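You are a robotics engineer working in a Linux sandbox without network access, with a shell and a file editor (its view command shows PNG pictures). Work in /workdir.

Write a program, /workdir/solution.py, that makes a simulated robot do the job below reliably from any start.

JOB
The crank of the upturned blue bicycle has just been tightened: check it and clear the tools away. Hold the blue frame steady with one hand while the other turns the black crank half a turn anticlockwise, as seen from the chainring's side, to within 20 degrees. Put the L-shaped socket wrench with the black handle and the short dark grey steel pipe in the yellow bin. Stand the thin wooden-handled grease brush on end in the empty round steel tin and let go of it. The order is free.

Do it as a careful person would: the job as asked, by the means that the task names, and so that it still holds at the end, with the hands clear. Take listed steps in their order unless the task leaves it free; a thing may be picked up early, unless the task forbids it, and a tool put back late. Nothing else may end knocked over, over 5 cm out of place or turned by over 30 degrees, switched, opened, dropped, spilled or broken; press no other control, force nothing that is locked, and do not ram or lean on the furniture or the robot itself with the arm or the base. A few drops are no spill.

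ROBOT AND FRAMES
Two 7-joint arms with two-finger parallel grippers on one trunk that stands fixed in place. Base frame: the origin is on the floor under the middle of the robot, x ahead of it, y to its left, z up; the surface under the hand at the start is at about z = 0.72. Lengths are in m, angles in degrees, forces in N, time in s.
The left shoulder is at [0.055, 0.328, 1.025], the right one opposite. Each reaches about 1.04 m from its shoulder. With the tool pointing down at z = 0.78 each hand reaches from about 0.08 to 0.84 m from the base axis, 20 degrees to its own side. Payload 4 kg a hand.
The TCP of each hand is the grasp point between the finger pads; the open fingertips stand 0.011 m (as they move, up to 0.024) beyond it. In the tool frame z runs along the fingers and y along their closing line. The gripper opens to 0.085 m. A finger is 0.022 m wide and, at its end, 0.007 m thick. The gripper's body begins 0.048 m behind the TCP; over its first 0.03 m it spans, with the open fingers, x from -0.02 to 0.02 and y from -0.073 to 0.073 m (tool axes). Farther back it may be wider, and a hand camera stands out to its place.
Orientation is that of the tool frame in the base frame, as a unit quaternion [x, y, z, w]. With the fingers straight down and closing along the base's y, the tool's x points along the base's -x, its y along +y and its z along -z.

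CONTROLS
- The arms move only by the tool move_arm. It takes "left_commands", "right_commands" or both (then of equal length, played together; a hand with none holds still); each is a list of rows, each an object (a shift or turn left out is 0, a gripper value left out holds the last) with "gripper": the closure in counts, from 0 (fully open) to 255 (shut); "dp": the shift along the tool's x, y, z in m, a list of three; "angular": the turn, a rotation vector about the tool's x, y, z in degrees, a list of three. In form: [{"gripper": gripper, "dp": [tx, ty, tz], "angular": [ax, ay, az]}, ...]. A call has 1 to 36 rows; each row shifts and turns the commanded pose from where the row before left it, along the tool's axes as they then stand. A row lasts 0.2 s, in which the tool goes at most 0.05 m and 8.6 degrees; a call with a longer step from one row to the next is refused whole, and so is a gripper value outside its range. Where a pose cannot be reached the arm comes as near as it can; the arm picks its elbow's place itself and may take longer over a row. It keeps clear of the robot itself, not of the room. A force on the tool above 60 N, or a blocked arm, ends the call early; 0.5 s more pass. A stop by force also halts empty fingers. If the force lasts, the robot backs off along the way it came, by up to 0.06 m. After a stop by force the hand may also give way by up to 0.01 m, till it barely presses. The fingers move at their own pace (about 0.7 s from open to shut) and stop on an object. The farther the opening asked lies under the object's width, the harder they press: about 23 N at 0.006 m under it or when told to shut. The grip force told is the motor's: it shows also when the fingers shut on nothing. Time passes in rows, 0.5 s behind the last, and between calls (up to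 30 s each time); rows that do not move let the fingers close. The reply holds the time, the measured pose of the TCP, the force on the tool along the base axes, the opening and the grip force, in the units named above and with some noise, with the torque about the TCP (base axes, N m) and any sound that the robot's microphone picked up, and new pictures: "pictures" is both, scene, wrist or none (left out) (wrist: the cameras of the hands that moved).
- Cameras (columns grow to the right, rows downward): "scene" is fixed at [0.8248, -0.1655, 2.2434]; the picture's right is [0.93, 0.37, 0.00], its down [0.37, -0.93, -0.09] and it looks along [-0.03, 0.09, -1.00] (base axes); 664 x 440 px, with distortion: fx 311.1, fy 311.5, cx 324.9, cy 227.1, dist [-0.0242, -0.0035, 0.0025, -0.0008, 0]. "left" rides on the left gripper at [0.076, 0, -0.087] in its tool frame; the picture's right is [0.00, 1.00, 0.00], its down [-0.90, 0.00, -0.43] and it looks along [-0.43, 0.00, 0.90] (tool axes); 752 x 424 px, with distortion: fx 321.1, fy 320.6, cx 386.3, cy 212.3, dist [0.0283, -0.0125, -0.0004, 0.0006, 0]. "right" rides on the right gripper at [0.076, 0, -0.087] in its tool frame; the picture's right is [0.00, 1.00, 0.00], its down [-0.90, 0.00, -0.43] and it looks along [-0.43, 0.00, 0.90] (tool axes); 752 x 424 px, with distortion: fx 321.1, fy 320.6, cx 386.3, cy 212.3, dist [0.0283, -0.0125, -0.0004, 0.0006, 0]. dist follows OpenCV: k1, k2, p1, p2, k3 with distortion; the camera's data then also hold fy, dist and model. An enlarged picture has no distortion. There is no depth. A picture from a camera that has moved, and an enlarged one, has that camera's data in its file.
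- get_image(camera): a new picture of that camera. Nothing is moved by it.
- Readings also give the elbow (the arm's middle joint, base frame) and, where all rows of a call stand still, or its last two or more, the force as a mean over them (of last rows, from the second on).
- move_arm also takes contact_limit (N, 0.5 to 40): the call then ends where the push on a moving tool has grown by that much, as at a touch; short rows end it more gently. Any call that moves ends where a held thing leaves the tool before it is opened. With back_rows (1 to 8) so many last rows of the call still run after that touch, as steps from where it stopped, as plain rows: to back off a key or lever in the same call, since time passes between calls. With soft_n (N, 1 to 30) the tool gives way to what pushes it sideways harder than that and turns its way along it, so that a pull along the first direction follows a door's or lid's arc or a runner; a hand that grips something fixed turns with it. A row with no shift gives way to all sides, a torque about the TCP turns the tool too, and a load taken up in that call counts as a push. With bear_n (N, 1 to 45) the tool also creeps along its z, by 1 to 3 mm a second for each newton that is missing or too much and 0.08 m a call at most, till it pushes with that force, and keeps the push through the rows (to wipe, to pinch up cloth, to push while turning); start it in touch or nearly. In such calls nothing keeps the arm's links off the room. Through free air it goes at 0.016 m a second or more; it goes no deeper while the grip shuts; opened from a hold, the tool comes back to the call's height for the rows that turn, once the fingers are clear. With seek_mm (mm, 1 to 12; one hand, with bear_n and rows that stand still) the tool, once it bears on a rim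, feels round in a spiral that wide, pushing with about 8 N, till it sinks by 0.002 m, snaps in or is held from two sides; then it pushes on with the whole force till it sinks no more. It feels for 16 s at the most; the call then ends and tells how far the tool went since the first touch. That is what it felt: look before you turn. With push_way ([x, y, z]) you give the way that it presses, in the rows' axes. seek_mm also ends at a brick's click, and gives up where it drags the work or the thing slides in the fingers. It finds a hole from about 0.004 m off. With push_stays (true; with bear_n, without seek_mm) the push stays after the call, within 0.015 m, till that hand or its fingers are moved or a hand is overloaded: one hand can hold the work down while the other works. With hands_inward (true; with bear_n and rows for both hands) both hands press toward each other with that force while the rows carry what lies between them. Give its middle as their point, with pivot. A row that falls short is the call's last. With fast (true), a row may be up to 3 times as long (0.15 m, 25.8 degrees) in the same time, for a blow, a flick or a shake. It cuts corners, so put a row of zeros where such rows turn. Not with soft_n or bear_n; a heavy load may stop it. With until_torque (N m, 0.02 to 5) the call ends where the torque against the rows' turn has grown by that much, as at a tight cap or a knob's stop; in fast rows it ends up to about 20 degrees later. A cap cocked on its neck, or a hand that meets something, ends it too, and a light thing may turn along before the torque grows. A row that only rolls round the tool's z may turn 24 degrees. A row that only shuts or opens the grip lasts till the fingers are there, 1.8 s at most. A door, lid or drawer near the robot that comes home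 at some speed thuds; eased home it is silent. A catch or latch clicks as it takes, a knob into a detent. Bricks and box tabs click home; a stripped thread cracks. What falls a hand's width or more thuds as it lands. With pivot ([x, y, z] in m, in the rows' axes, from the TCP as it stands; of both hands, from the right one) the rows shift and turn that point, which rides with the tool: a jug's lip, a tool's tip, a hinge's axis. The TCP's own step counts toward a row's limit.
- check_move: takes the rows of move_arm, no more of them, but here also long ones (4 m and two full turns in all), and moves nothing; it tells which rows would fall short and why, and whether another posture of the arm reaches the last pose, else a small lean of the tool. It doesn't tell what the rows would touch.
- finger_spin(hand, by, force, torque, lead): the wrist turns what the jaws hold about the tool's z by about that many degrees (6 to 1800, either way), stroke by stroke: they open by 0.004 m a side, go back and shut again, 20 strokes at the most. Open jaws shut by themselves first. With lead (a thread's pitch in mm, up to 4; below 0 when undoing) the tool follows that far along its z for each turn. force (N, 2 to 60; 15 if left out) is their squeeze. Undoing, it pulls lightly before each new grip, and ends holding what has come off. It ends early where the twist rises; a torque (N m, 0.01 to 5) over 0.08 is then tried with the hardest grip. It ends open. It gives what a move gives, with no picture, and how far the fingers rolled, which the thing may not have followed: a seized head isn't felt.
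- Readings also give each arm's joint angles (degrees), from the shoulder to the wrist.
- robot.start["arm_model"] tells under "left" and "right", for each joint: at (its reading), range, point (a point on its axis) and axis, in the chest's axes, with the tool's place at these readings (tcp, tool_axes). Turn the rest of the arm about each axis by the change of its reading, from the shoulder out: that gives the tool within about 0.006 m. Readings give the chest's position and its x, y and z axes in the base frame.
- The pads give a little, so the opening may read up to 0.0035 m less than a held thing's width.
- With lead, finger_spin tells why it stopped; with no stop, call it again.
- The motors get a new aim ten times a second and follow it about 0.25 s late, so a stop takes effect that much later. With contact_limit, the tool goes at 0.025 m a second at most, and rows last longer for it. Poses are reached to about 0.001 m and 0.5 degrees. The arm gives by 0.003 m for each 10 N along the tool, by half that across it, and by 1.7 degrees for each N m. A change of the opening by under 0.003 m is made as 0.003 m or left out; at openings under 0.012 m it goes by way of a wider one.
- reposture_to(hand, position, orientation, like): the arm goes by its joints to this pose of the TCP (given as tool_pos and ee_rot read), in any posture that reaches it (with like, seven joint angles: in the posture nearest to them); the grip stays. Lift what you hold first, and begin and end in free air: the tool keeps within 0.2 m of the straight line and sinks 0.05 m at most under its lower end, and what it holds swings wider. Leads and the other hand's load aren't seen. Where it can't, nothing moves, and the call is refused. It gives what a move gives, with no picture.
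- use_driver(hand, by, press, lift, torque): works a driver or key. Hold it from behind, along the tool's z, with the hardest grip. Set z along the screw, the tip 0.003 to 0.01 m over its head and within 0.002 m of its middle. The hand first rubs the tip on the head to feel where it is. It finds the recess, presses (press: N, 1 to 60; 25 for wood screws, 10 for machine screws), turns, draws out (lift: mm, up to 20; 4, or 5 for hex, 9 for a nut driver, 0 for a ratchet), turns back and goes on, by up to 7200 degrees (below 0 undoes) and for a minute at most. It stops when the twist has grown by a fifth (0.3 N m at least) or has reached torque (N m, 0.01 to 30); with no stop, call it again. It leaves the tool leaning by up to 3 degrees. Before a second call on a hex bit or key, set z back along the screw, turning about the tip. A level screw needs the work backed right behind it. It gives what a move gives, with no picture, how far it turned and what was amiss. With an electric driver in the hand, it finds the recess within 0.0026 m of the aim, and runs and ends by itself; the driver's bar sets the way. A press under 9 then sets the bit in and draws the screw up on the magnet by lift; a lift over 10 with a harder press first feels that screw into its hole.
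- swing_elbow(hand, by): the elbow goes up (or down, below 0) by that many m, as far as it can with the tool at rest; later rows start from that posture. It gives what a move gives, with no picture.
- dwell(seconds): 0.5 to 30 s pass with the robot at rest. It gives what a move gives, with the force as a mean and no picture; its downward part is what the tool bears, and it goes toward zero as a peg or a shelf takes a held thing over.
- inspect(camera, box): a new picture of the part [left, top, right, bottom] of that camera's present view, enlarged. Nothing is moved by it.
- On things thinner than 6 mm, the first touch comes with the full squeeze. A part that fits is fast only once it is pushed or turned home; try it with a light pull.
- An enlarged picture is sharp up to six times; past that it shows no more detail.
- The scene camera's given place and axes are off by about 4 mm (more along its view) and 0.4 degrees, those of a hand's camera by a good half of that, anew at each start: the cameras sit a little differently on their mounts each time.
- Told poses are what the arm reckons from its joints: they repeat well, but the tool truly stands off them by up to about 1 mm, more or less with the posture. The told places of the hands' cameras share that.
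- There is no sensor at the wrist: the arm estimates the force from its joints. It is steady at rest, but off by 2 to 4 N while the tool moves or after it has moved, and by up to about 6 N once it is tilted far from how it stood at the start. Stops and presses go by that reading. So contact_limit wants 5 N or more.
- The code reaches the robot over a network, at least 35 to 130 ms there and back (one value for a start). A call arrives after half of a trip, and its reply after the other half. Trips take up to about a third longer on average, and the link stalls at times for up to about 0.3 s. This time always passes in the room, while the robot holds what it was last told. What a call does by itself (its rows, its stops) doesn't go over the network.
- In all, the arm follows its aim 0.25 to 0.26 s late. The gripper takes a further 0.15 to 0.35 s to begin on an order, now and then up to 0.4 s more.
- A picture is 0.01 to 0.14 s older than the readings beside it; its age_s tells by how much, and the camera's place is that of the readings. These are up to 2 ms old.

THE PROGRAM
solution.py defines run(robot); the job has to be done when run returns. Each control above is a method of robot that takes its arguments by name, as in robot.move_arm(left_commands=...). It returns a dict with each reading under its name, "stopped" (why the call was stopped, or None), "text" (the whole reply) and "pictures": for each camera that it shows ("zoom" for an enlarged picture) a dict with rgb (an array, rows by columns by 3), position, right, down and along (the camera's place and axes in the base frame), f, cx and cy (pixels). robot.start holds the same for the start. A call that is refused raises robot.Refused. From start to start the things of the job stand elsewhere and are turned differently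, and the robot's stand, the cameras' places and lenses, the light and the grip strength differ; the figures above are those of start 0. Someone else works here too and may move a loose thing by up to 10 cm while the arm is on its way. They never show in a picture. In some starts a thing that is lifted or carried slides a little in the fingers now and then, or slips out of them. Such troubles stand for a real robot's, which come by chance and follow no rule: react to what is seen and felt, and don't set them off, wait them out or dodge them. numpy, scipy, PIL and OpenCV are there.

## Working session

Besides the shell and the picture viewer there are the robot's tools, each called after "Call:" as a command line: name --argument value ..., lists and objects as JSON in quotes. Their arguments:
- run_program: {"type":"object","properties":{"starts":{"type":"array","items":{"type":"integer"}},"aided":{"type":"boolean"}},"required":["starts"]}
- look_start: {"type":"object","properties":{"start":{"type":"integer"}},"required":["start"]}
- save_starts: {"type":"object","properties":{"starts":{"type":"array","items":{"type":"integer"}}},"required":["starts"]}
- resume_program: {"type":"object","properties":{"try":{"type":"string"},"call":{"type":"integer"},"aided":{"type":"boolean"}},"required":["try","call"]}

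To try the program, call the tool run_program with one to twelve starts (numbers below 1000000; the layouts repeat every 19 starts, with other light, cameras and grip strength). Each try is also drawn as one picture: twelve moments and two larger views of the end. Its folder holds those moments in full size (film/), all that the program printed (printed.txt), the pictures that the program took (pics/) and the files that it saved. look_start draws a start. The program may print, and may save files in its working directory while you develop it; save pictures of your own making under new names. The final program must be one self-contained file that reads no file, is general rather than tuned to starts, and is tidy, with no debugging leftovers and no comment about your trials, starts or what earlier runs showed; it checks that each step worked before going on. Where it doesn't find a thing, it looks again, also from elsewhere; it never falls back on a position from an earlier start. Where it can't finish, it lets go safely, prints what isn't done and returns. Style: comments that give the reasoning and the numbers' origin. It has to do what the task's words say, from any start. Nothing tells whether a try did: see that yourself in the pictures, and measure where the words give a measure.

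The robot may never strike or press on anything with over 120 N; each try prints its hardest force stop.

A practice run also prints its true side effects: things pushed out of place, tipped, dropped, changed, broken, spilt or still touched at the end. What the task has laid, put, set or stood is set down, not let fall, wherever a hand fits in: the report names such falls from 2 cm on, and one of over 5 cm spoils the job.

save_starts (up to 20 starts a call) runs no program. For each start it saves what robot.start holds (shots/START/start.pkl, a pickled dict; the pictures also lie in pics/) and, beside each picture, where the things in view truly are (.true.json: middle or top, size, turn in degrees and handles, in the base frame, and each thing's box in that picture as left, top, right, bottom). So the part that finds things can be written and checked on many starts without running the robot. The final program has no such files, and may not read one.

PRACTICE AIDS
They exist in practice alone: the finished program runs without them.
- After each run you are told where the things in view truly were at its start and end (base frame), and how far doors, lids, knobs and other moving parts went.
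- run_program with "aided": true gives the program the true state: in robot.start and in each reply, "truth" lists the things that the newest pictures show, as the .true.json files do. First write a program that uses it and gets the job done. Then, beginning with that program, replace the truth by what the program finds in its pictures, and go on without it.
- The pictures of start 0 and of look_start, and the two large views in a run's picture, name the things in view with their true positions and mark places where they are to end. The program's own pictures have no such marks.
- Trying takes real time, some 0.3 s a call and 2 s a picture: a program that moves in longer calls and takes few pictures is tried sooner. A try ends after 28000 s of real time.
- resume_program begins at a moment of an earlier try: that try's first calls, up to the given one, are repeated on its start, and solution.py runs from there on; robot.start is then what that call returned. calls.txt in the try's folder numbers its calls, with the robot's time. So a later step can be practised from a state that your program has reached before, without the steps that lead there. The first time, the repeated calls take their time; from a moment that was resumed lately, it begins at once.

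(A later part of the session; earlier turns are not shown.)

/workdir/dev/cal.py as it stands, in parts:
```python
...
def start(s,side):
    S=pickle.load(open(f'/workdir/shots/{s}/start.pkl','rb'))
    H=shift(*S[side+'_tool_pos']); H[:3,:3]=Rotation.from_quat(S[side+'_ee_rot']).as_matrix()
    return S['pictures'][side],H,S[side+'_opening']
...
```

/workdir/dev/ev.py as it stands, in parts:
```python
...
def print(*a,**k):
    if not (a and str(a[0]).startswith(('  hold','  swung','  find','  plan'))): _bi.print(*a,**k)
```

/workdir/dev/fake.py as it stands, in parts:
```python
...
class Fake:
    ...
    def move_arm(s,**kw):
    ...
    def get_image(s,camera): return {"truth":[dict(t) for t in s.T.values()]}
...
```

View /workdir/v/show.png

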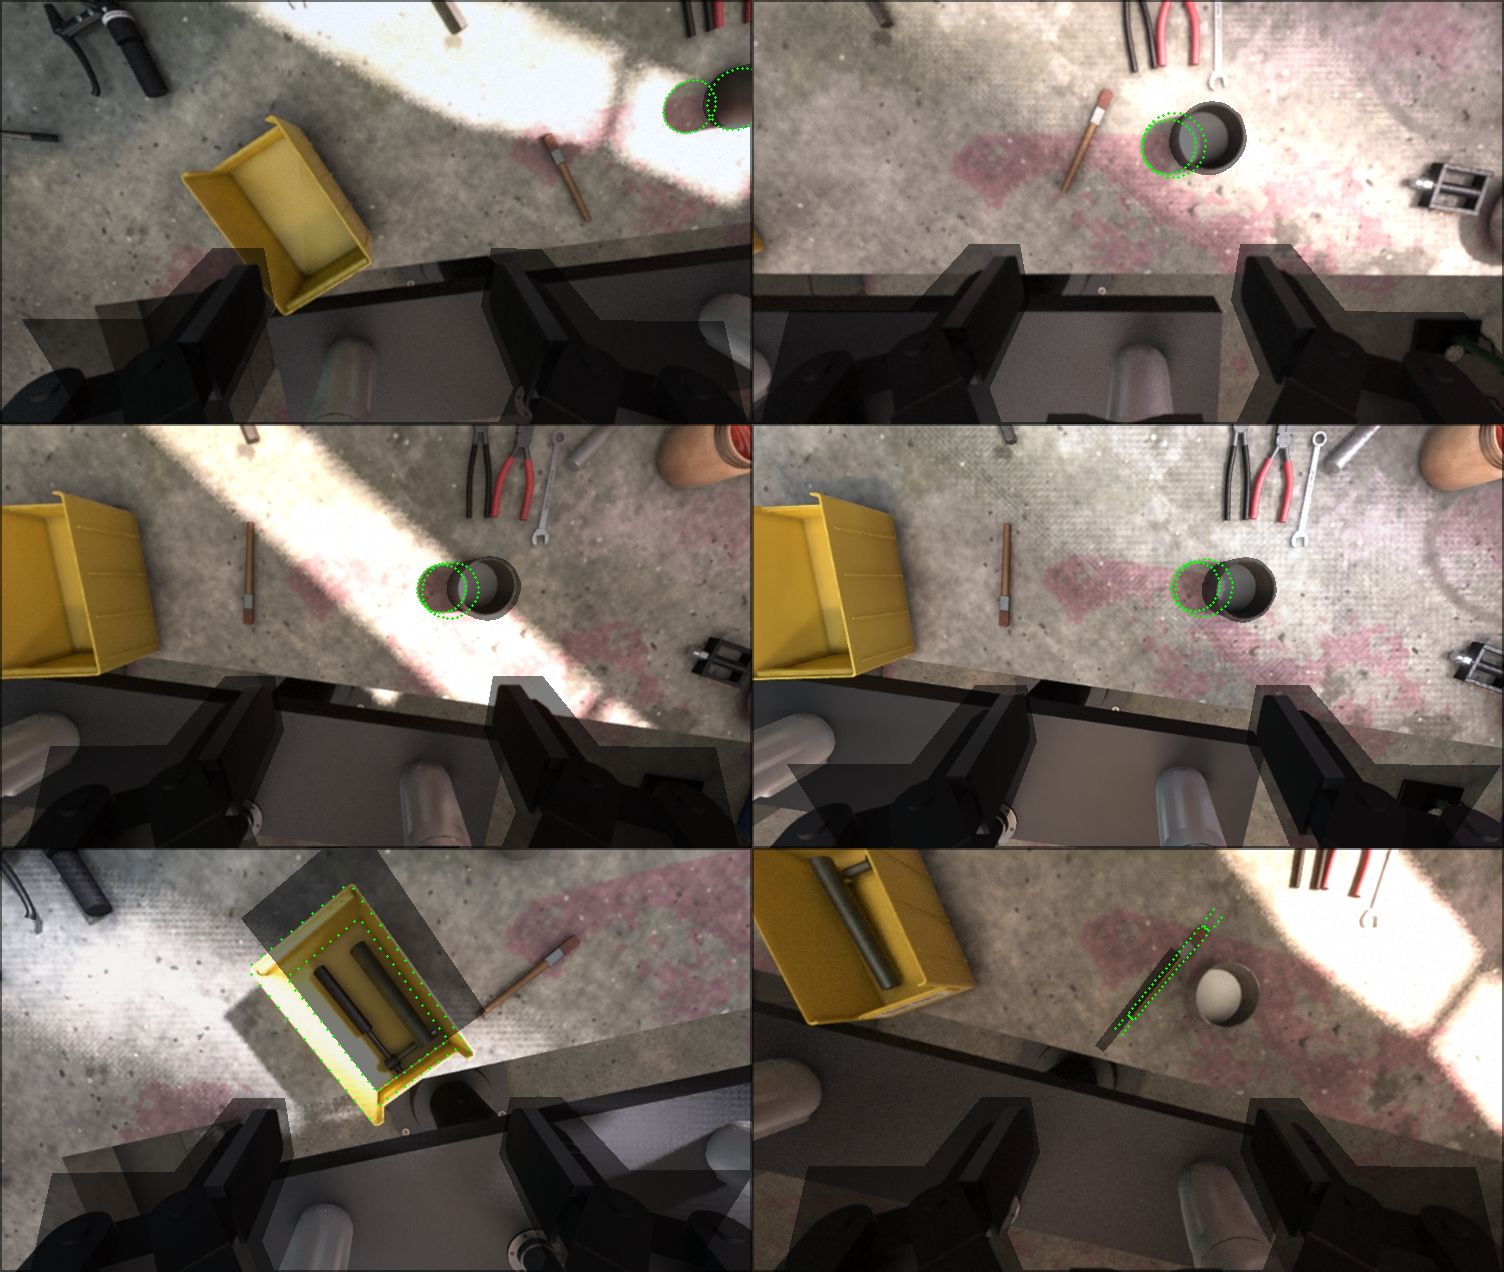

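Call:
run_program --starts '[1003,1008,1010,1011,1012,1013]'

```text
start 1003: the program ran to its end; ended at 450 s after 201 calls; force stops 0; side effects: none; picture: runs/026_start1003/film.png
truly, at the start (base frame, m): bicycle frame middle [0.969, 0.11, 1.018], turned -90.0 degrees; crank middle [0.914, 0.061, 1.289], turned to -0.5 degrees (shut 0.0, open 360.0); socket wrench middle [0.753, -0.122, 0.73], turned -168.0 degrees; spares bin middle [0.413, 0.33, 0.782], turned -86.0 degrees; steel pipe middle [0.797, -0.184, 0.732], turned -157.0 degrees; grease brush middle [0.473, -0.053, 0.727], turned -89.0 degrees; open tin middle [0.376, -0.363, 0.757], turned 178.0 degrees
truly, at the end (base frame, m): bicycle frame middle [0.969, 0.11, 1.018], turned -90.0 degrees; crank middle [0.91, 0.083, 1.278], turned to 180.1 degrees (shut 0.0, open 360.0); socket wrench middle [0.407, 0.337, 0.734], turned 6.0 degrees; spares bin middle [0.413, 0.33, 0.782], turned -86.0 degrees; steel pipe middle [0.399, 0.331, 0.746], turned -177.0 degrees; grease brush middle [0.355, -0.393, 0.807], turned 46.0 degrees; open tin middle [0.375, -0.366, 0.757], turned 176.0 degrees; black bicycle middle [0.516, 0.876, 1.161], turned -90.0 degrees; pedal middle [0.363, -0.741, 0.73], turned -10.0 degrees
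truly, parts that move: crank turns from 0 (shut) to 360 (open) degrees: -0.5 at the start, -1.4 to 180.1 on the way, 180.1 at the end; chain turns from -100 (shut) to 100 (open) degrees: 8.6 at the start, -3.6 to 8.6 on the way, -3.6 at the end; chain turns from -100 (shut) to 100 (open) degrees: 4.4 at the start, 4.4 to 4.6 on the way, 4.6 at the end; chain turns from -100 (shut) to 100 (open) degrees: 8.6 at the start, 8.6 to 8.8 on the way, 8.8 at the end; rear derailleur turns from -14 (shut) to 14 (open) degrees: -0.4 at the start, -1 to -0.4 on the way, -1 at the end; chain turns from -100 (shut) to 100 (open) degrees: -7.9 at the start, -7.9 to -7.4 on the way, -7.4 at the end; chain turns from -100 (shut) to 100 (open) degrees: 13.7 at the start, 13.7 to 13.7 on the way, 13.7 at the end; chain turns from -100 (shut) to 100 (open) degrees: 3.9 at the start, 3.6 to 3.9 on the way, 3.6 at the end
Each step is seen to be done.

start 1008: the program ran to its end; ended at 388 s after 164 calls; force stops 0; side effects: none; picture: runs/026_start1008/film.png
truly, at the start (base frame, m): bicycle frame middle [0.969, 0.11, 1.018], turned -90.0 degrees; crank middle [0.914, 0.061, 1.289], turned to -0.5 degrees (shut 0.0, open 360.0); socket wrench middle [0.753, -0.122, 0.73], turned -168.0 degrees; spares bin middle [0.447, 0.428, 0.782], turned 165.0 degrees; steel pipe middle [0.797, -0.184, 0.732], turned -157.0 degrees; grease brush middle [0.496, -0.09, 0.727], turned -147.0 degrees; open tin middle [0.304, -0.306, 0.757], turned -25.0 degrees
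truly, at the end (base frame, m): bicycle frame middle [0.969, 0.11, 1.018], turned -90.0 degrees; crank middle [0.91, 0.083, 1.278], turned to 179.8 degrees (shut 0.0, open 360.0); socket wrench middle [0.434, 0.436, 0.734], turned -106.0 degrees; spares bin middle [0.447, 0.428, 0.782], turned 165.0 degrees; steel pipe middle [0.5, 0.428, 0.736], turned -106.0 degrees; grease brush middle [0.28, -0.33, 0.806], turned 35.0 degrees; open tin middle [0.303, -0.306, 0.757], turned -25.0 degrees; black bicycle middle [0.516, 0.876, 1.161], turned -90.0 degrees; pedal middle [0.363, -0.741, 0.73], turned -10.0 degrees
truly, parts that move: crank turns from 0 (shut) to 360 (open) degrees: -0.5 at the start, -1.4 to 179.8 on the way, 179.8 at the end; chain turns from -100 (shut) to 100 (open) degrees: 8.6 at the start, -9.1 to 8.6 on the way, -9.1 at the end; chain turns from -100 (shut) to 100 (open) degrees: 4.4 at the start, 4.4 to 4.6 on the way, 4.6 at the end; chain turns from -100 (shut) to 100 (open) degrees: 8.6 at the start, 8.6 to 8.8 on the way, 8.8 at the end; rear derailleur turns from -14 (shut) to 14 (open) degrees: -0.4 at the start, -1 to -0.4 on the way, -1 at the end; chain turns from -100 (shut) to 100 (open) degrees: -7.9 at the start, -7.9 to -7.9 on the way, -7.9 at the end; chain turns from -100 (shut) to 100 (open) degrees: 13.7 at the start, 13.7 to 13.7 on the way, 13.7 at the end; chain turns from -100 (shut) to 100 (open) degrees: 3.9 at the start, 3.6 to 3.9 on the way, 3.6 at the end
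Each step is seen to be done.

start 1010: the program ran to its end; ended at 396 s after 170 calls; force stops 0; side effects: none; picture: runs/026_start1010/film.png
truly, at the start (base frame, m): bicycle frame middle [0.969, 0.06, 1.018], turned -90.0 degrees; crank middle [0.914, 0.011, 1.289], turned to -0.5 degrees (shut 0.0, open 360.0); socket wrench middle [0.753, -0.172, 0.73], turned -168.0 degrees; spares bin middle [0.332, 0.256, 0.782], turned 101.0 degrees; steel pipe middle [0.797, -0.234, 0.732], turned -157.0 degrees; grease brush middle [0.389, 0.02, 0.727], turned -177.0 degrees; open tin middle [0.426, -0.352, 0.757], turned -159.0 degrees
truly, at the end (base frame, m): bicycle frame middle [0.969, 0.06, 1.018], turned -90.0 degrees; crank middle [0.91, 0.033, 1.278], turned to 179.7 degrees (shut 0.0, open 360.0); socket wrench middle [0.336, 0.271, 0.734], turned -169.0 degrees; spares bin middle [0.332, 0.256, 0.782], turned 101.0 degrees; steel pipe middle [0.336, 0.297, 0.748], turned 7.0 degrees; grease brush middle [0.42, -0.374, 0.788], turned 69.0 degrees; open tin middle [0.426, -0.352, 0.757], turned -159.0 degrees; black bicycle middle [0.516, 0.826, 1.161], turned -90.0 degrees
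truly, parts that move: crank turns from 0 (shut) to 360 (open) degrees: -0.5 at the start, -0.9 to 179.7 on the way, 179.7 at the end; lower fork legs slides from 0 (shut) to 35 (open) mm: 0.5 at the start, 0.4 to 0.5 on the way, 0.4 at the end; rear derailleur turns from -14 (shut) to 14 (open) degrees: -0.4 at the start, -0.9 to -0.4 on the way, -0.9 at the end; chain turns from -100 (shut) to 100 (open) degrees: 13.7 at the start, 13.7 to 13.7 on the way, 13.7 at the end; chain turns from -100 (shut) to 100 (open) degrees: 3.9 at the start, 3.6 to 3.9 on the way, 3.6 at the end; chain turns from -100 (shut) to 100 (open) degrees: -7.9 at the start, -7.9 to -7.9 on the way, -7.9 at the end; chain turns from -100 (shut) to 100 (open) degrees: 4.4 at the start, 4.4 to 4.5 on the way, 4.5 at the end; chain turns from -100 (shut) to 100 (open) degrees: -7.2 at the start, -7.3 to -7.2 on the way, -7.3 at the end
Looking again: the grease brush left the fingers.
Each step is seen to be done.

start 1011: the program ran to its end; ended at 358 s after 152 calls; force stops 0; side effects: none; picture: runs/026_start1011/film.png
truly, at the start (base frame, m): bicycle frame middle [0.969, 0.11, 1.018], turned -90.0 degrees; crank middle [0.914, 0.061, 1.289], turned to -0.5 degrees (shut 0.0, open 360.0); socket wrench middle [0.753, -0.122, 0.73], turned -168.0 degrees; spares bin middle [0.375, 0.346, 0.782], turned -30.0 degrees; steel pipe middle [0.797, -0.184, 0.732], turned -157.0 degrees; grease brush middle [0.459, 0.013, 0.727], turned -123.0 degrees; open tin middle [0.419, -0.215, 0.757], turned 64.0 degrees
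truly, at the end (base frame, m): bicycle frame middle [0.969, 0.11, 1.018], turned -90.0 degrees; crank middle [0.91, 0.083, 1.278], turned to 178.8 degrees (shut 0.0, open 360.0); socket wrench middle [0.364, 0.355, 0.734], turned -121.0 degrees; spares bin middle [0.375, 0.346, 0.782], turned -30.0 degrees; steel pipe middle [0.326, 0.354, 0.736], turned -123.0 degrees; grease brush middle [0.409, -0.247, 0.806], turned 82.0 degrees; open tin middle [0.419, -0.215, 0.757], turned 64.0 degrees; black bicycle middle [0.516, 0.876, 1.161], turned -90.0 degrees; pedal middle [0.363, -0.741, 0.73], turned -10.0 degrees
truly, parts that move: crank turns from 0 (shut) to 360 (open) degrees: -0.5 at the start, -1.5 to 178.8 on the way, 178.8 at the end; chain turns from -100 (shut) to 100 (open) degrees: 8.6 at the start, -3.6 to 8.6 on the way, -3.6 at the end; chain turns from -100 (shut) to 100 (open) degrees: 4.4 at the start, 4.4 to 4.6 on the way, 4.6 at the end; chain turns from -100 (shut) to 100 (open) degrees: 8.6 at the start, 8.6 to 8.8 on the way, 8.8 at the end; rear derailleur turns from -14 (shut) to 14 (open) degrees: -0.4 at the start, -1 to -0.4 on the way, -1 at the end; chain turns from -100 (shut) to 100 (open) degrees: -7.9 at the start, -7.9 to -7.4 on the way, -7.4 at the end; chain turns from -100 (shut) to 100 (open) degrees: 13.7 at the start, 13.7 to 13.7 on the way, 13.7 at the end; chain turns from -100 (shut) to 100 (open) degrees: 3.9 at the start, 3.6 to 3.9 on the way, 3.6 at the end
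Each step is seen to be done.

start 1012: the program ran to its end; ended at 740 s after 354 calls; force stops 0; side effects: none; picture: runs/026_start1012/film.png
truly, at the start (base frame, m): bicycle frame middle [0.969, 0.11, 1.018], turned -90.0 degrees; crank middle [0.914, 0.061, 1.289], turned to -0.5 degrees (shut 0.0, open 360.0); socket wrench middle [0.753, -0.122, 0.73], turned -168.0 degrees; spares bin middle [0.35, 0.373, 0.782], turned 115.0 degrees; steel pipe middle [0.797, -0.184, 0.732], turned -157.0 degrees; grease brush middle [0.338, -0.078, 0.727], turned 23.0 degrees; open tin middle [0.431, -0.343, 0.757], turned -88.0 degrees
truly, at the end (base frame, m): bicycle frame middle [0.97, 0.11, 1.018], turned -90.0 degrees; crank middle [0.91, 0.083, 1.278], turned to 180.7 degrees (shut 0.0, open 360.0); socket wrench middle [0.35, 0.391, 0.734], turned -155.0 degrees; spares bin middle [0.35, 0.373, 0.782], turned 115.0 degrees; steel pipe middle [0.342, 0.416, 0.747], turned -156.0 degrees; grease brush middle [0.428, -0.377, 0.806], turned 89.0 degrees; open tin middle [0.431, -0.343, 0.757], turned -88.0 degrees; black bicycle middle [0.516, 0.876, 1.161], turned -90.0 degrees; pedal middle [0.363, -0.741, 0.73], turned -10.0 degrees
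truly, parts that move: crank turns from 0 (shut) to 360 (open) degrees: -0.5 at the start, -1.4 to 180.7 on the way, 180.7 at the end; chain turns from -100 (shut) to 100 (open) degrees: 8.6 at the start, 4.6 to 8.6 on the way, 4.6 at the end; chain turns from -100 (shut) to 100 (open) degrees: 4.4 at the start, 4.4 to 4.6 on the way, 4.6 at the end; chain turns from -100 (shut) to 100 (open) degrees: 8.6 at the start, 8.6 to 8.8 on the way, 8.8 at the end; rear derailleur turns from -14 (shut) to 14 (open) degrees: -0.4 at the start, -1 to -0.4 on the way, -1 at the end; chain turns from -100 (shut) to 100 (open) degrees: -7.9 at the start, -7.9 to -7.4 on the way, -7.4 at the end; chain turns from -100 (shut) to 100 (open) degrees: 13.7 at the start, 13.7 to 13.7 on the way, 13.7 at the end; chain turns from -100 (shut) to 100 (open) degrees: 3.9 at the start, 3.6 to 3.9 on the way, 3.6 at the end
Looking again: the steel pipe is nowhere to be seen.
Looking again: the grease brush left the fingers.
Each step is seen to be done.

start 1013: the program ran to its end; ended at 480 s after 218 calls; force stops 0; side effects: none; picture: runs/026_start1013/film.png
truly, at the start (base frame, m): bicycle frame middle [0.969, 0.06, 1.018], turned -90.0 degrees; crank middle [0.914, 0.011, 1.289], turned to -0.5 degrees (shut 0.0, open 360.0); socket wrench middle [0.753, -0.172, 0.73], turned -168.0 degrees; spares bin middle [0.315, 0.044, 0.782], turned 91.0 degrees; steel pipe middle [0.797, -0.234, 0.732], turned -157.0 degrees; grease brush middle [0.286, -0.38, 0.727], turned 44.0 degrees; open tin middle [0.575, -0.12, 0.757], turned -60.0 degrees
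truly, at the end (base frame, m): bicycle frame middle [0.969, 0.06, 1.018], turned -90.0 degrees; crank middle [0.91, 0.032, 1.277], turned to 182.2 degrees (shut 0.0, open 360.0); socket wrench middle [0.318, 0.061, 0.734], turned -179.0 degrees; spares bin middle [0.315, 0.044, 0.782], turned 91.0 degrees; steel pipe middle [0.318, 0.083, 0.747], turned 5.0 degrees; grease brush middle [0.604, -0.098, 0.806], turned -132.0 degrees; open tin middle [0.577, -0.119, 0.757], turned -60.0 degrees
truly, parts that move: crank turns from 0 (shut) to 360 (open) degrees: -0.5 at the start, -0.9 to 182.2 on the way, 182.2 at the end; lower fork legs slides from 0 (shut) to 35 (open) mm: 0.5 at the start, 0.4 to 0.5 on the way, 0.4 at the end; rear derailleur turns from -14 (shut) to 14 (open) degrees: -0.4 at the start, -0.4 to -0.4 on the way, -0.4 at the end; chain turns from -100 (shut) to 100 (open) degrees: 13.7 at the start, 13.7 to 13.7 on the way, 13.7 at the end; chain turns from -100 (shut) to 100 (open) degrees: -7.9 at the start, -7.9 to -7.9 on the way, -7.9 at the end; chain turns from -100 (shut) to 100 (open) degrees: 3.9 at the start, 3.6 to 3.9 on the way, 3.6 at the end; chain turns from -100 (shut) to 100 (open) degrees: 4.4 at the start, 4.4 to 4.5 on the way, 4.5 at the end; chain turns from -100 (shut) to 100 (open) degrees: -3.3 at the start, -3.8 to -3.3 on the way, -3.8 at the end
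Looking again: the grease brush left the fingers.
Each step is seen to be done.
```

```bash
cd /workdir; grep -n -B22 -A22 "left the fingers" runs/026_start1010/log.txt | cut -c1-220
```

```text
137-   #102 t=261 move r n=1 [0.3407, 0.2884, 0.9451] q 37 56 -48 55 18 66 123 F [0.2, 0.3, -2.3] o 0.0324 0.1 
138-   #103 t=266 repo r n=0 [0.3357, -0.1318, 1.0424] q 6 4 -29 104 -1 68 68 F [3.2, 0.9, -1.7] o 0.0324 0.0 
139-   #104 t=268 repo r n=0 [0.3293, -0.5499, 1.1407] q -38 4 2 85 0 91 40 F [-0.4, 1.0, -1.0] o 0.0324 0.1 
140-   #105 t=270 move l n=7 [0.2855, 0.294, 1.1151] q -29 -26 -20 112 -12 78 15 F [-0.5, 1.4, -0.2] o 0.0853 0.1 
141-  view 21 look_down<search cpu 28
142-  find steel pipe | [0.3457, 0.3002] 7 0.68 1.00 | [0.3357, 0.2992] -173 0.68 1.00
143-  find yellow bin | [0.3351, 0.2595] 11 0.69 1.00 | [0.335, 0.2596] 11 0.69 1.00
144-  plan grease brush place_in_tin left 0.54 [[0.927, 0.0, 0.375], [0.032, -0.0, 0.036]]
145-   #107 t=275 move l n=1 [0.2859, 0.295, 1.1153] q -29 -26 -19 112 -12 77 15 F [-0.9, 1.0, -0.5] o 0.0252 0.1 
146-   #108 t=277 repo l n=0 [0.3476, 0.2051, 1.0594] q -11 -3 -26 107 -8 70 50 F [0.5, 1.5, 1.7] o 0.0252 0.1 
147-   #109 t=280 repo l n=0 [0.4091, 0.1158, 1.002] q 8 22 -21 91 -4 74 94 F [0.4, 1.5, 1.1] o 0.0252 0.1 
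148-   #110 t=283 repo l n=0 [0.4704, 0.0267, 0.9448] q 20 48 -21 59 1 92 140 F [1.3, 2.3, 0.2] o 0.0252 0.1 
149-   #111 t=284 move l n=1 [0.4704, 0.0267, 0.9057] q 20 50 -21 63 2 87 141 F [1.6, 1.7, 1.3] o 0.0252 0.0 
150-  view 22 watch<take cpu 31
151-  find grease brush | [0.3909, 0.0198] -177 0.76 1.00 | [0.391, 0.0198] -177 0.76 1.00
152-   #113 t=290 move l n=3 cl [0.4509, 0.0228, 0.7894] q 21 56 -19 73 3 70 141 F [1.3, 1.8, -0.1] o 0.0252 0.1 
153-  view 23 watch<take cpu 31
154-  find grease brush | [0.3878, 0.0195] -177 0.89 0.82 | [0.3878, 0.0195] -177 0.89 0.83
155-   #115 t=292 move l n=1 cl [0.4483, 0.0225, 0.7901] q 21 56 -19 74 3 70 141 F [1.7, 1.3, -0.3] o 0.0252 0.0 
156-   #116 t=294 move l n=2 cl [0.4314, 0.022, 0.7477] q 22 58 -18 78 3 63 141 F [2.0, 1.2, 1.5] o 0.0252 0.1 
157-   #117 t=296 move l n=1 [0.4311, 0.0216, 0.7476] q 22 58 -18 78 3 63 141 F [1.7, 1.4, 1.7] o 0.013 34.2 
158-   #118 t=297 move l n=4 [0.4311, 0.0221, 0.7878] q 22 55 -19 78 2 67 140 F [1.8, 1.8, 1.5] o 0.0 25.7 stopped in row 4 (left hand): the held thing left the tool; the commanded pose is now the measured one
159:Looking again: the grease brush left the fingers.
160-   #119 t=299 move l n=6 [0.431, 0.0226, 0.9052] q 21 46 -22 72 1 81 138 F [1.4, 2.1, -0.2] o 0.0 25.5 
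161-   #120 t=301 move l n=1 [0.4308, 0.0223, 0.9051] q 21 46 -22 72 1 82 138 F [1.3, 2.2, -0.2] o 0.085 0.1 
162-   #121 t=301 move l n=1 [0.431, 0.0218, 0.9451] q 20 43 -22 68 1 87 137 F [0.8, 2.0, -0.1] o 0.085 0.1 
163-   #122 t=305 repo l n=0 [0.4003, 0.0271, 1.0019] q 32 29 -13 78 3 82 81 F [0.9, 2.0, 0.1] o 0.085 0.0 
164-   #123 t=309 repo l n=0 [0.3704, 0.0313, 1.0595] q 44 15 -4 86 6 76 24 F [0.0, 0.3, 0.3] o 0.085 0.1 
165-   #124 t=312 repo l n=0 [0.3402, 0.0368, 1.1167] q 52 3 0 92 8 72 -34 F [-1.5, 0.9, -0.7] o 0.085 0.1 
166-  view 24 look_down<search cpu 32
167-  find grease brush | [0.391, 0.0141] -170 0.77 1.00 | [0.3908, 0.0142] -170 0.77 1.00
168-  plan grease brush place_in_tin left 0.4 [[0.927, -0.0, 0.375], [0.032, 0.0, 0.036]]
169-   #126 t=316 move l n=1 [0.3401, 0.0367, 1.1166] q 52 3 0 92 8 72 -34 F [-1.4, 0.9, -0.6] o 0.0252 0.0 
170-   #127 t=319 repo l n=0 [0.383, 0.0346, 1.0589] q 39 16 -8 86 6 76 23 F [0.8, 1.3, 0.9] o 0.0252 0.1 
171-   #128 t=323 repo l n=0 [0.4267, 0.0316, 1.0017] q 27 31 -16 75 4 82 79 F [-0.7, 2.0, -0.3] o 0.0252 0.1 
172-   #129 t=326 repo l n=0 [0.4707, 0.0297, 0.9445] q 18 47 -23 62 0 89 134 F [1.4, 1.3, 1.6] o 0.0252 0.0 
173-   #130 t=327 move l n=1 [0.4707, 0.0288, 0.9046] q 17 49 -23 66 1 84 134 F [1.2, 2.0, 1.1] o 0.0252 0.0 
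174-  view 25 watch<take cpu 34
175-  find grease brush | [0.3923, 0.0117] -169 0.76 1.00 | [0.3923, 0.0119] -169 0.76 1.00
176-   #132 t=334 move l n=3 cl [0.4508, 0.023, 0.7895] q 19 56 -21 75 2 67 135 F [0.5, 2.6, 2.2] o 0.0252 0.0 
177-  view 26 watch<take cpu 35
178-  find grease brush | [0.3894, 0.0116] -169 0.84 0.89 | [0.3896, 0.0116] -169 0.84 0.89
179-   #134 t=335 move l n=1 cl [0.4495, 0.0231, 0.7896] q 18 55 -21 76 2 66 135 F [0.5, 2.8, 1.3] o 0.0252 0.2 
180-   #135 t=337 move l n=2 cl [0.4321, 0.0202, 0.7472] q 19 58 -21 80 2 60 134 F [1.6, 2.9, 1.2] o 0.0252 0.0 
181-   #136 t=339 move l n=1 [0.4322, 0.0202, 0.7474] q 19 58 -21 80 2 60 134 F [1.6, 2.9, 1.2] o 0.013 34.8 
```

View /workdir/runs/026_start1010/film.png

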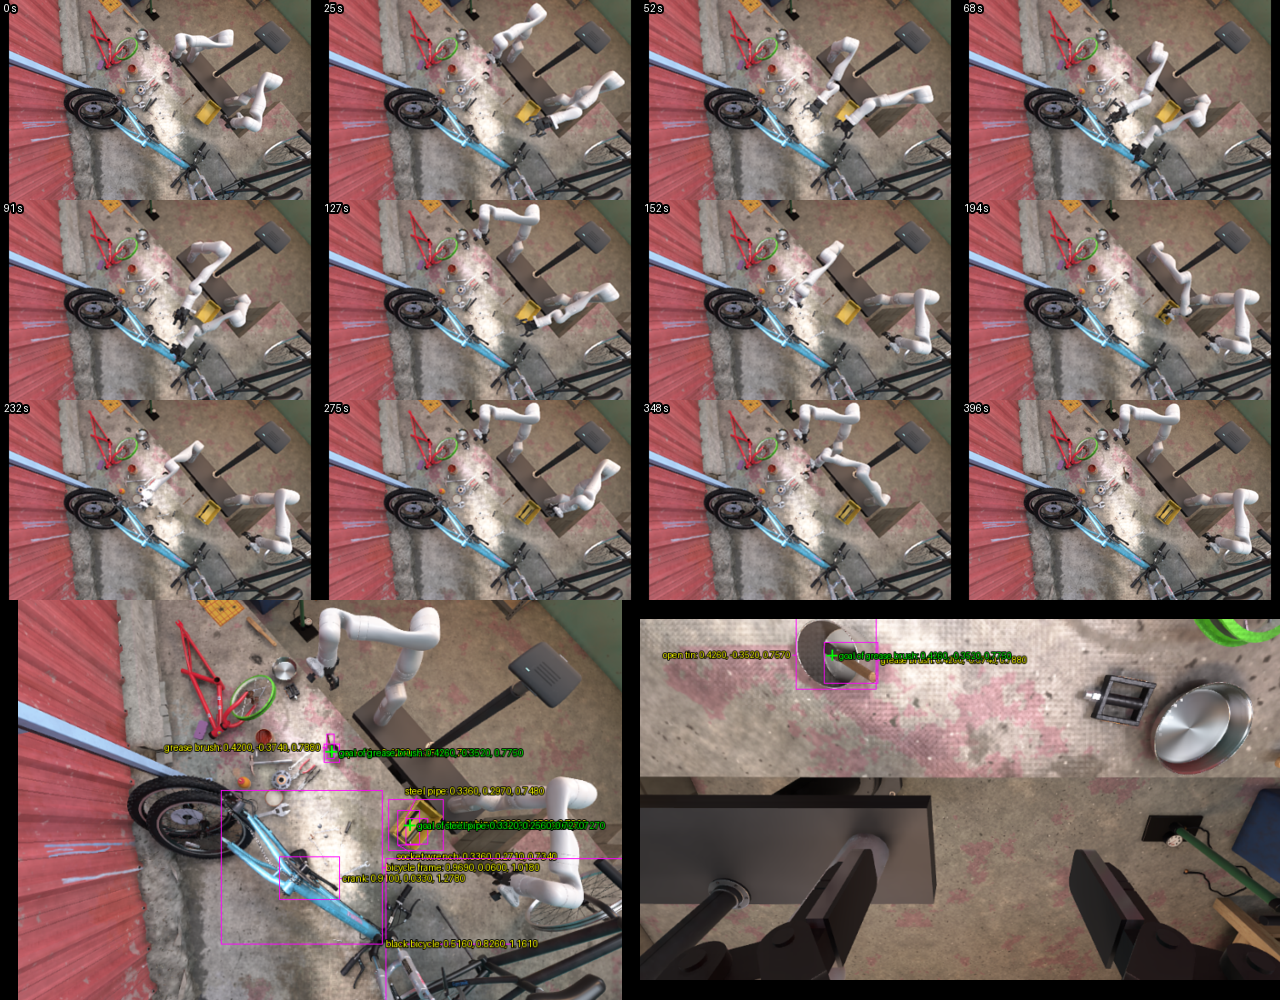

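```bash
cd /workdir; sed -n '182,240p' runs/026_start1010/log.txt | cut -c1-220; cat /tmp/show.py
```

```text
   #137 t=340 move l n=4 [0.4326, 0.0204, 0.7873] q 19 54 -22 80 2 64 133 F [0.9, 2.6, 0.6] o 0.013 34.9 
  view 27 take<clear_away cpu 35
  hold grease brush -0.003 0.31 0.17
  swung [ 0. 15.  0.] 0.8 0.29
   #139 t=342 move l n=4 [0.4321, 0.0203, 0.9052] q 18 45 -23 74 0 79 132 F [0.6, 0.8, -0.3] o 0.0122 34.9 
   #140 t=343 move l n=2 [0.4325, 0.0208, 0.963] q 18 42 -24 69 -1 87 130 F [0.8, 2.1, 0.1] o 0.0122 34.7 
   #141 t=348 move l n=21 [0.3825, -0.3286, 0.9626] q 72 57 17 32 -6 80 -34 F [-0.6, 1.6, -0.5] o 0.0122 34.8 
   #142 t=348 move l n=1 [0.3823, -0.3283, 0.9367] q 72 57 17 36 -6 75 -34 F [-0.8, 1.2, -1.0] o 0.0122 34.4 
  view 28 look_down<stand_in_tin cpu 36
  hold grease brush 0.0 0.56 0.56
  find steel tin | [0.4273, -0.3503] 0 0.73 0.71 | [0.4272, -0.3503] 0 0.73 0.71
   #144 t=350 move l n=4 [0.3723, -0.3085, 1.0248] q 72 53 17 30 -5 86 -34 F [0.3, -0.3, -0.5] o 0.0122 34.5 
   #145 t=354 move l n=17 [0.4265, -0.3548, 1.0255] q 52 51 9 44 -45 66 -110 F [-0.1, 1.8, 1.8] o 0.0122 34.9 
   #146 t=355 move l n=2 [0.4268, -0.3546, 0.9674] q 52 53 7 51 -47 59 -104 F [0.5, 1.2, 1.7] o 0.0122 34.7 
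  view 29 carry<stand_in_tin cpu 36
  hold grease brush 0.0 0.37 0.37
  swung [-0.  4. -0.] 0.68 0.5
  carry 0.0026 4.1
   #148 t=356 move l n=1 [0.4256, -0.3562, 0.9691] q 54 55 10 45 -43 64 -111 F [0.9, 1.5, 0.2] o 0.0122 34.4 
  view 30 carry<stand_in_tin cpu 36
  hold grease brush -0.001 0.57 0.54
  carry 0.001 0.0
   #150 t=362 move l n=5 cl [0.4203, -0.3764, 0.8595] q 55 62 7 49 -46 53 -104 F [0.6, 0.9, 0.7] o 0.0122 34.9 
   #151 t=366 repo r n=0 [0.3542, -0.5915, 1.1313] q -95 27 -51 75 -12 95 36 F [-1.3, 0.4, -2.7] o 0.0324 0.0 
  view 31 tin_has_stayed<stand_in_tin cpu 36
  find steel tin | [0.426, -0.3538] 0 0.35 1.00 | [0.426, -0.3538] 0 0.35 1.00
  stayed 0.08 0.0037
   #153 t=367 move l n=1 [0.4201, -0.3763, 0.8595] q 55 62 7 49 -46 53 -104 F [0.7, 1.5, 1.2] o 0.0202 0.0 
   #154 t=368 move l n=1 [0.4201, -0.3763, 0.8595] q 55 62 7 49 -46 53 -104 F [0.6, 1.5, 1.2] o 0.05 0.0 
   #155 t=370 move l n=5 [0.4327, -0.329, 0.9237] q 52 54 7 55 -44 57 -103 F [0.7, 1.7, 1.1] o 0.05 0.1 
   #156 t=371 move l n=3 [0.4318, -0.3294, 1.0235] q 52 50 10 44 -41 69 -113 F [0.6, 1.5, 0.1] o 0.05 0.1 
   #157 t=374 repo l n=0 [0.3981, -0.0358, 1.0622] q 48 13 11 94 -21 56 -75 F [0.2, -0.2, -0.8] o 0.05 0.0 
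   #158 t=377 repo l n=0 [0.364, 0.2565, 1.101] q 18 -7 10 104 -6 74 -30 F [-0.6, 1.3, 0.5] o 0.05 0.0 
   #159 t=382 repo l n=0 [0.3296, 0.5501, 1.1398] q -22 4 19 85 -1 91 41 F [0.1, 0.5, 0.1] o 0.05 0.1 
   #160 t=384 move r n=1 [0.3542, -0.5917, 1.1309] q -95 28 -51 75 -12 95 36 F [-1.9, -0.2, -2.7] o 0.085 0.1 
   #161 t=386 repo r n=0 [0.3619, -0.4573, 1.1096] q -64 9 -33 89 -10 90 28 F [0.6, -2.2, -0.4] o 0.085 0.1 
   #162 t=388 repo r n=0 [0.3695, -0.3229, 1.0884] q -19 -2 -16 101 -4 78 6 F [-0.4, -2.2, -0.4] o 0.085 0.0 
   #163 t=391 repo r n=0 [0.3775, -0.1885, 1.0663] q 24 -4 -3 109 5 61 -20 F [-0.2, -0.9, 0.0] o 0.085 0.1 
  view 32 look_down<<genexpr> cpu 37
  find steel tin | [0.4268, -0.353] 0 0.44 1.00 | [0.4267, -0.353] 0 0.44 1.00
   #165 t=395 repo r n=0 [0.3777, -0.5092, 1.0663] q -25 -2 10 107 -6 62 24 F [0.0, -1.6, -0.7] o 0.085 0.1 
  view 33 look_down<<genexpr> cpu 37
  find steel tin | [0.4268, -0.355] 4 0.36 1.00 | [0.4266, -0.355] 4 0.36 1.00
   #167 t=396 move r n=3 [0.3303, -0.5501, 1.1402] q -28 4 13 85 -1 91 41 F [3.1, -0.1, -3.2] o 0.085 0.1 
Each step is seen to be done.
import sys,pickle,cv2,numpy as np
run=sys.argv[1]; ims=[]
for n in sys.argv[2:]:
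    d=pickle.load(open(f'runs/{run}/v{int(n):03d}.pkl','rb'))
    im=np.ascontiguousarray(d['pic']['rgb'][...,::-1]); cv2.putText(im,n,(5,25),0,0.8,(0,0,255),2); ims.append(im)
if len(ims)%2: ims.append(ims[0]*0)
cv2.imwrite('v/show.png',np.vstack([np.hstack(ims[i:i+2]) for i in range(0,len(ims),2)]))
```

```bash
cd /workdir; python3 /tmp/show.py 026_start1010 27 28 30 31 32 33
```

```text
(no output)
```

View /workdir/v/show.png

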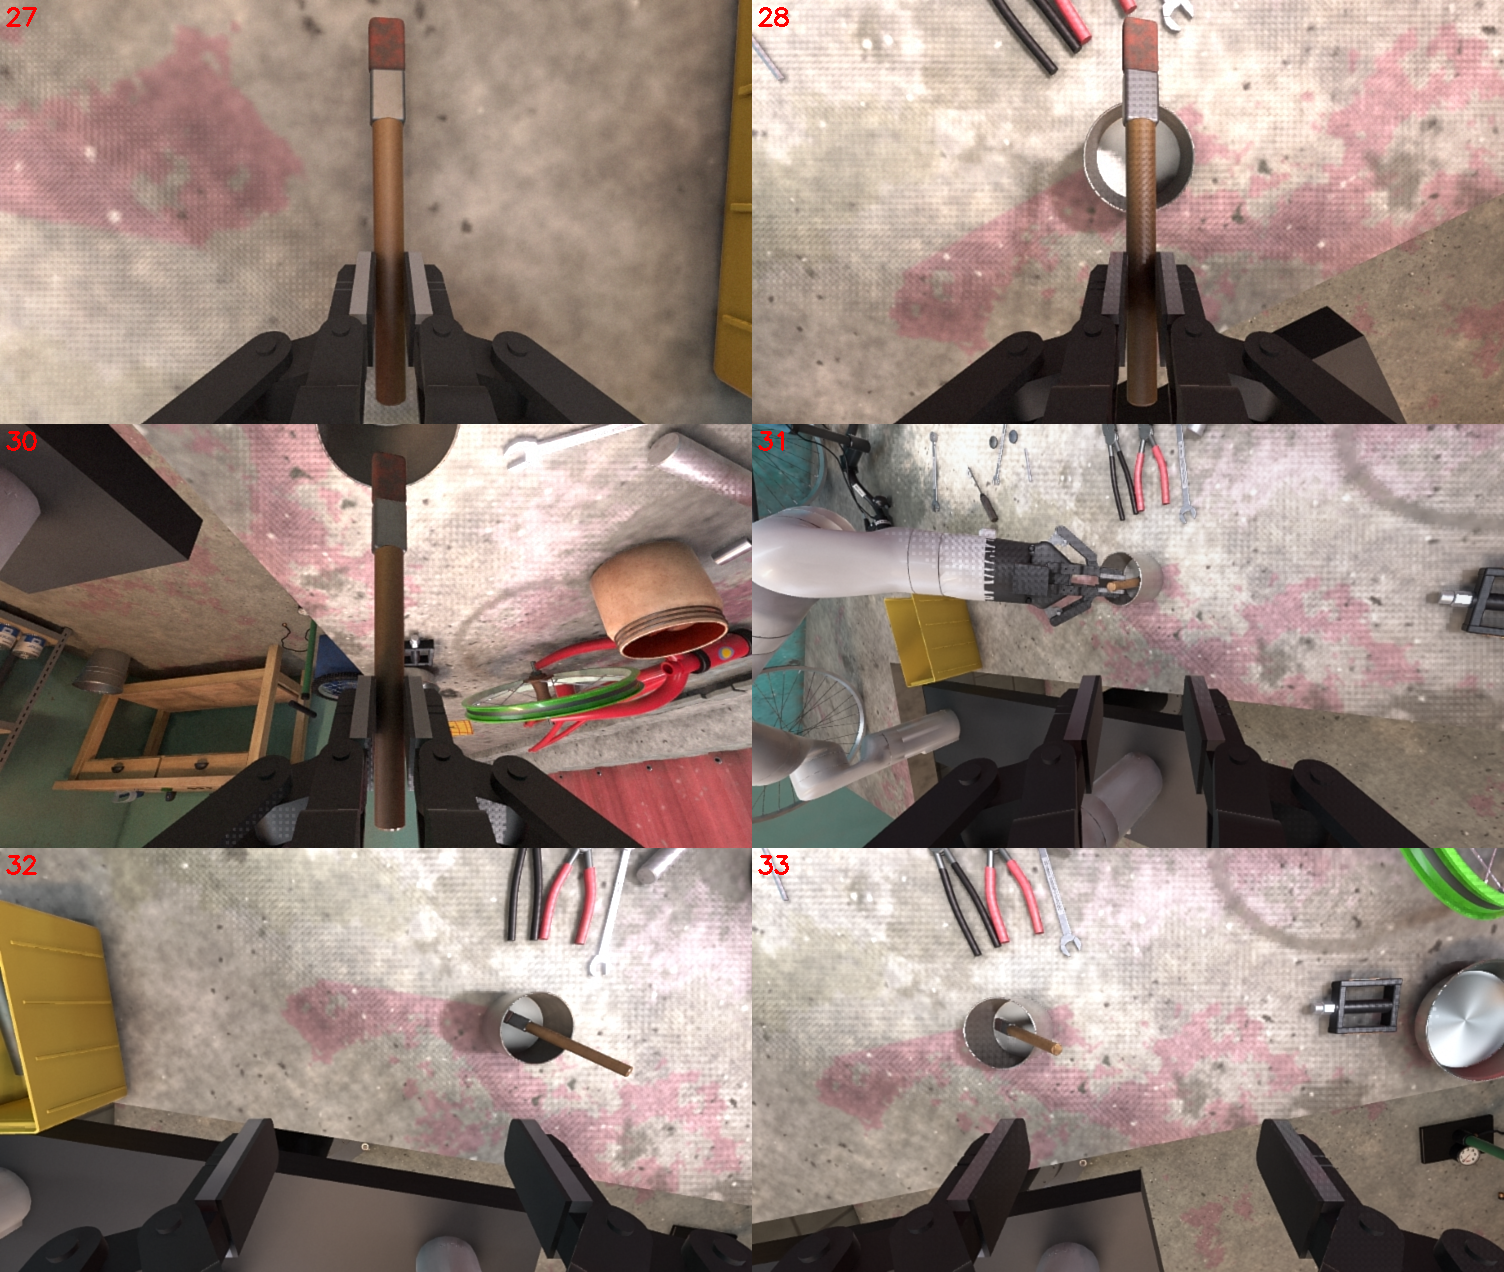

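```bash
cd /workdir; sed -n '148,158p' runs/026_start1010/calls.txt | cut -c1-160; cat > solution.py <<'E'
def run(robot):
    r=robot.get_image(camera='right')
    for t in r['truth']:
        if t['name'] in ('grease brush','open tin'): print({k:v for k,v in t.items() if k!='box'})
    print(robot.start['left_tool_pos'] if 'left_tool_pos' in robot.start else None)
    for g in (195,):
        L=robot.move_arm(left_commands=[{'gripper':g}]); print(L['left_tool_pos'],L['left_ee_rot'],L['left_opening'])
        r=robot.get_image(camera='right')
        for t in r['truth']:
            if t['name'] in ('grease brush','open tin'): print({k:v for k,v in t.items() if k!='box'})
E
```

```text
148 356.5 s move_arm
149 356.6 s get_image
150 362.2 s move_arm
151 365.5 s reposture_to
152 365.6 s get_image
153 366.9 s move_arm
154 368.3 s move_arm
155 370.1 s move_arm
156 371.3 s move_arm
157 374.3 s reposture_to
158 377.4 s reposture_to
```

Call:
resume_program --try "026_start1010" --call 151 --aided true

```text
start 1010: the program ran to its end; ended at 361 s after 3 calls; force stops 0; side effects: none; picture: runs/027_start1010/film.png
truly, at the start (base frame, m): bicycle frame middle [0.969, 0.06, 1.018], turned -90.0 degrees; crank middle [0.914, 0.011, 1.289], turned to -0.5 degrees (shut 0.0, open 360.0); socket wrench middle [0.753, -0.172, 0.73], turned -168.0 degrees; spares bin middle [0.332, 0.256, 0.782], turned 101.0 degrees; steel pipe middle [0.797, -0.234, 0.732], turned -157.0 degrees; grease brush middle [0.389, 0.02, 0.727], turned -177.0 degrees; open tin middle [0.426, -0.352, 0.757], turned -159.0 degrees
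truly, at the end (base frame, m): bicycle frame middle [0.969, 0.06, 1.018], turned -90.0 degrees; crank middle [0.91, 0.033, 1.278], turned to 179.8 degrees (shut 0.0, open 360.0); socket wrench middle [0.336, 0.272, 0.734], turned -169.0 degrees; spares bin middle [0.332, 0.256, 0.782], turned 101.0 degrees; steel pipe middle [0.334, 0.297, 0.748], turned 10.0 degrees; grease brush middle [0.394, 0.013, 0.727], turned -169.0 degrees; open tin middle [0.486, -0.359, 0.757], turned -161.0 degrees; 13 mm spanner middle [0.591, -0.44, 0.723], turned -177.0 degrees; pliers handle middle [0.618, -0.37, 0.726], turned to 0.0 degrees (shut 0.0, open 28.0); red pliers middle [0.623, -0.392, 0.726], turned 2.0 degrees; black pliers middle [0.625, -0.325, 0.725], turned 10.0 degrees; pliers handle middle [0.627, -0.314, 0.725], turned to 0.0 degrees (shut 0.0, open 28.0); freewheel middle [0.748, -0.409, 0.739], turned -80.0 degrees; grease jar middle [0.676, -0.645, 0.773], turned -90.0 degrees; claw hammer middle [0.74, -0.52, 0.732], turned -35.0 degrees; steel pin middle [0.679, -0.099, 0.723], turned -177.0 degrees
truly, parts that move: crank turns from 0 (shut) to 360 (open) degrees: -0.5 at the start, -0.9 to 179.8 on the way, 179.8 at the end; lower fork legs slides from 0 (shut) to 35 (open) mm: 0.5 at the start, 0.4 to 0.5 on the way, 0.4 at the end; rear derailleur turns from -14 (shut) to 14 (open) degrees: -0.4 at the start, -0.9 to -0.4 on the way, -0.9 at the end; chain turns from -100 (shut) to 100 (open) degrees: 3.9 at the start, 3.6 to 3.9 on the way, 3.6 at the end; chain turns from -100 (shut) to 100 (open) degrees: -7.2 at the start, -7.3 to -7.2 on the way, -7.3 at the end; chain turns from -100 (shut) to 100 (open) degrees: 8.6 at the start, 8.6 to 8.8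 on the way, 8.8 at the end; chain turns from -100 (shut) to 100 (open) degrees: -4.7 at the start, -4.7 to -4.5 on the way, -4.5 at the end; chain turns from -100 (shut) to 100 (open) degrees: 0.4 at the start, 0.1 to 0.4 on the way, 0.1 at the end
{'name': 'grease brush', 'centre': [0.394, 0.013, 0.727], 'size': [0.167, 0.017, 0.014], 'yaw': -169.0, 'tilt': 0, 'foot_top_z': [0.719, 0.734]}
{'name': 'open tin', 'centre': [0.486, -0.359, 0.757], 'size': [0.084, 0.084, 0.075], 'yaw': -161.0, 'tilt': 0, 'foot_top_z': [0.72, 0.795]}
[0.4205, -0.3764, 0.8594]
[0.4205, -0.3764, 0.8595] [0.753, 0.576, -0.252, 0.193] 0.0202
{'name': 'grease brush', 'centre': [0.394, 0.013, 0.727], 'size': [0.167, 0.017, 0.014], 'yaw': -169.0, 'tilt': 0, 'foot_top_z': [0.719, 0.734]}
{'name': 'open tin', 'centre': [0.486, -0.359, 0.757], 'size': [0.084, 0.084, 0.075], 'yaw': -161.0, 'tilt': 0, 'foot_top_z': [0.72, 0.795]}
```

```bash
cd /workdir; grep -n -B6 -A6 "stayed " runs/026_start1011/log.txt | cut -c1-200; grep -h -B4 "tin_has_stayed" runs/02[236]_*/log.txt | grep -c "force on the tool"; grep -h "tin_has_stayed" runs/02[236]_*/log.txt | wc -l
```

```text
173-   #132 t=324 move l n=5 cl [0.411, -0.2373, 0.8589] q 47 52 14 84 -76 57 -58 F [-0.5, 0.6, 0.3] o 0.0124 26.9 
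174-   #133 t=325 move l n=2 [0.4111, -0.2372, 0.8589] q 47 52 14 84 -76 57 -58 F [-0.3, 0.5, 0.2] o 0.0124 27.3 
175-   #134 t=327 repo r n=0 [0.3412, -0.5481, 1.139] q -70 17 -30 74 -6 102 36 F [-1.2, -0.2, 0.0] o 0.0329 0.0 
176-   #135 t=329 repo r n=0 [0.3522, -0.546, 1.1385] q -100 32 -65 79 -11 96 28 F [-1.8, 0.6, -0.7] o 0.0329 0.0 
177-  view 26 tin_has_stayed<stand_in_tin cpu 34
178-  find steel tin | [0.4205, -0.2118] 0 0.39 1.00 | [0.4206, -0.212] 0 0.39 1.00
179:  stayed 0.12 0.002
180-   #137 t=331 move l n=1 [0.4111, -0.2363, 0.857] q 47 52 14 84 -77 57 -58 F [0.4, -0.4, -4.7] o 0.0204 0.2 
181-   #138 t=332 move l n=1 [0.4111, -0.2363, 0.857] q 47 52 14 84 -77 57 -58 F [0.3, -0.4, -4.6] o 0.0504 0.0 
182-   #139 t=334 move l n=4 [0.4298, -0.1797, 0.9089] q 43 45 17 87 -72 63 -59 F [1.3, -0.4, -4.3] o 0.0504 0.1 
183-   #140 t=335 move l n=3 [0.43, -0.1798, 1.0088] q 45 38 21 81 -65 70 -72 F [0.2, -1.3, -4.5] o 0.0504 0.0 
184-   #141 t=338 repo l n=0 [0.3796, 0.1854, 1.0751] q 24 1 23 106 -28 73 -22 F [-0.5, -0.1, -2.4] o 0.0504 0.0 
185-   #142 t=342 repo l n=0 [0.33, 0.5501, 1.1401] q -22 4 19 85 -2 91 41 F [1.3, -0.6, -3.9] o 0.0504 0.0 
0
15
```

```bash
cd /workdir; cat > solution.py <<'E'
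import numpy as np
from scipy.spatial.transform import Rotation
def run(robot):
    def show(tag):
        r=robot.get_image(camera='right')
        T={t['name']:t for t in r['truth']}
        b=T.get('grease brush'); print(tag,b and (b['centre'],b['tilt'],b['foot_top_z']),T['open tin']['centre'])
        return b
    L=robot.move_arm(left_commands=[{}])
    R=Rotation.from_quat(L['left_ee_rot']).as_matrix()
    back=-R[:,2]*(1,1,0); back/=np.linalg.norm(back)
    def mv(d): return robot.move_arm(left_commands=[{'dp':(R.T@d).tolist()},{}])
    def grip(g): return robot.move_arm(left_commands=[{'gripper':g}])
    show('held'); grip(195); show('let go')
    for h,d in ((0.003,0),(0.006,0),(0.01,0),(0.015,0),(0.001,0.004),(0.004,0.004),(0.008,0.004),(0.001,0.004),(0.001,0.004)):
        grip(255); v=np.array([0,0,h])+back*d; mv(v); show('  up %g back %g'%(h,d)); grip(195); b=show('  let go'); mv(-v)
        if b is None or b['centre'][2]<0.795: break
E
```

```text
(no output)
```

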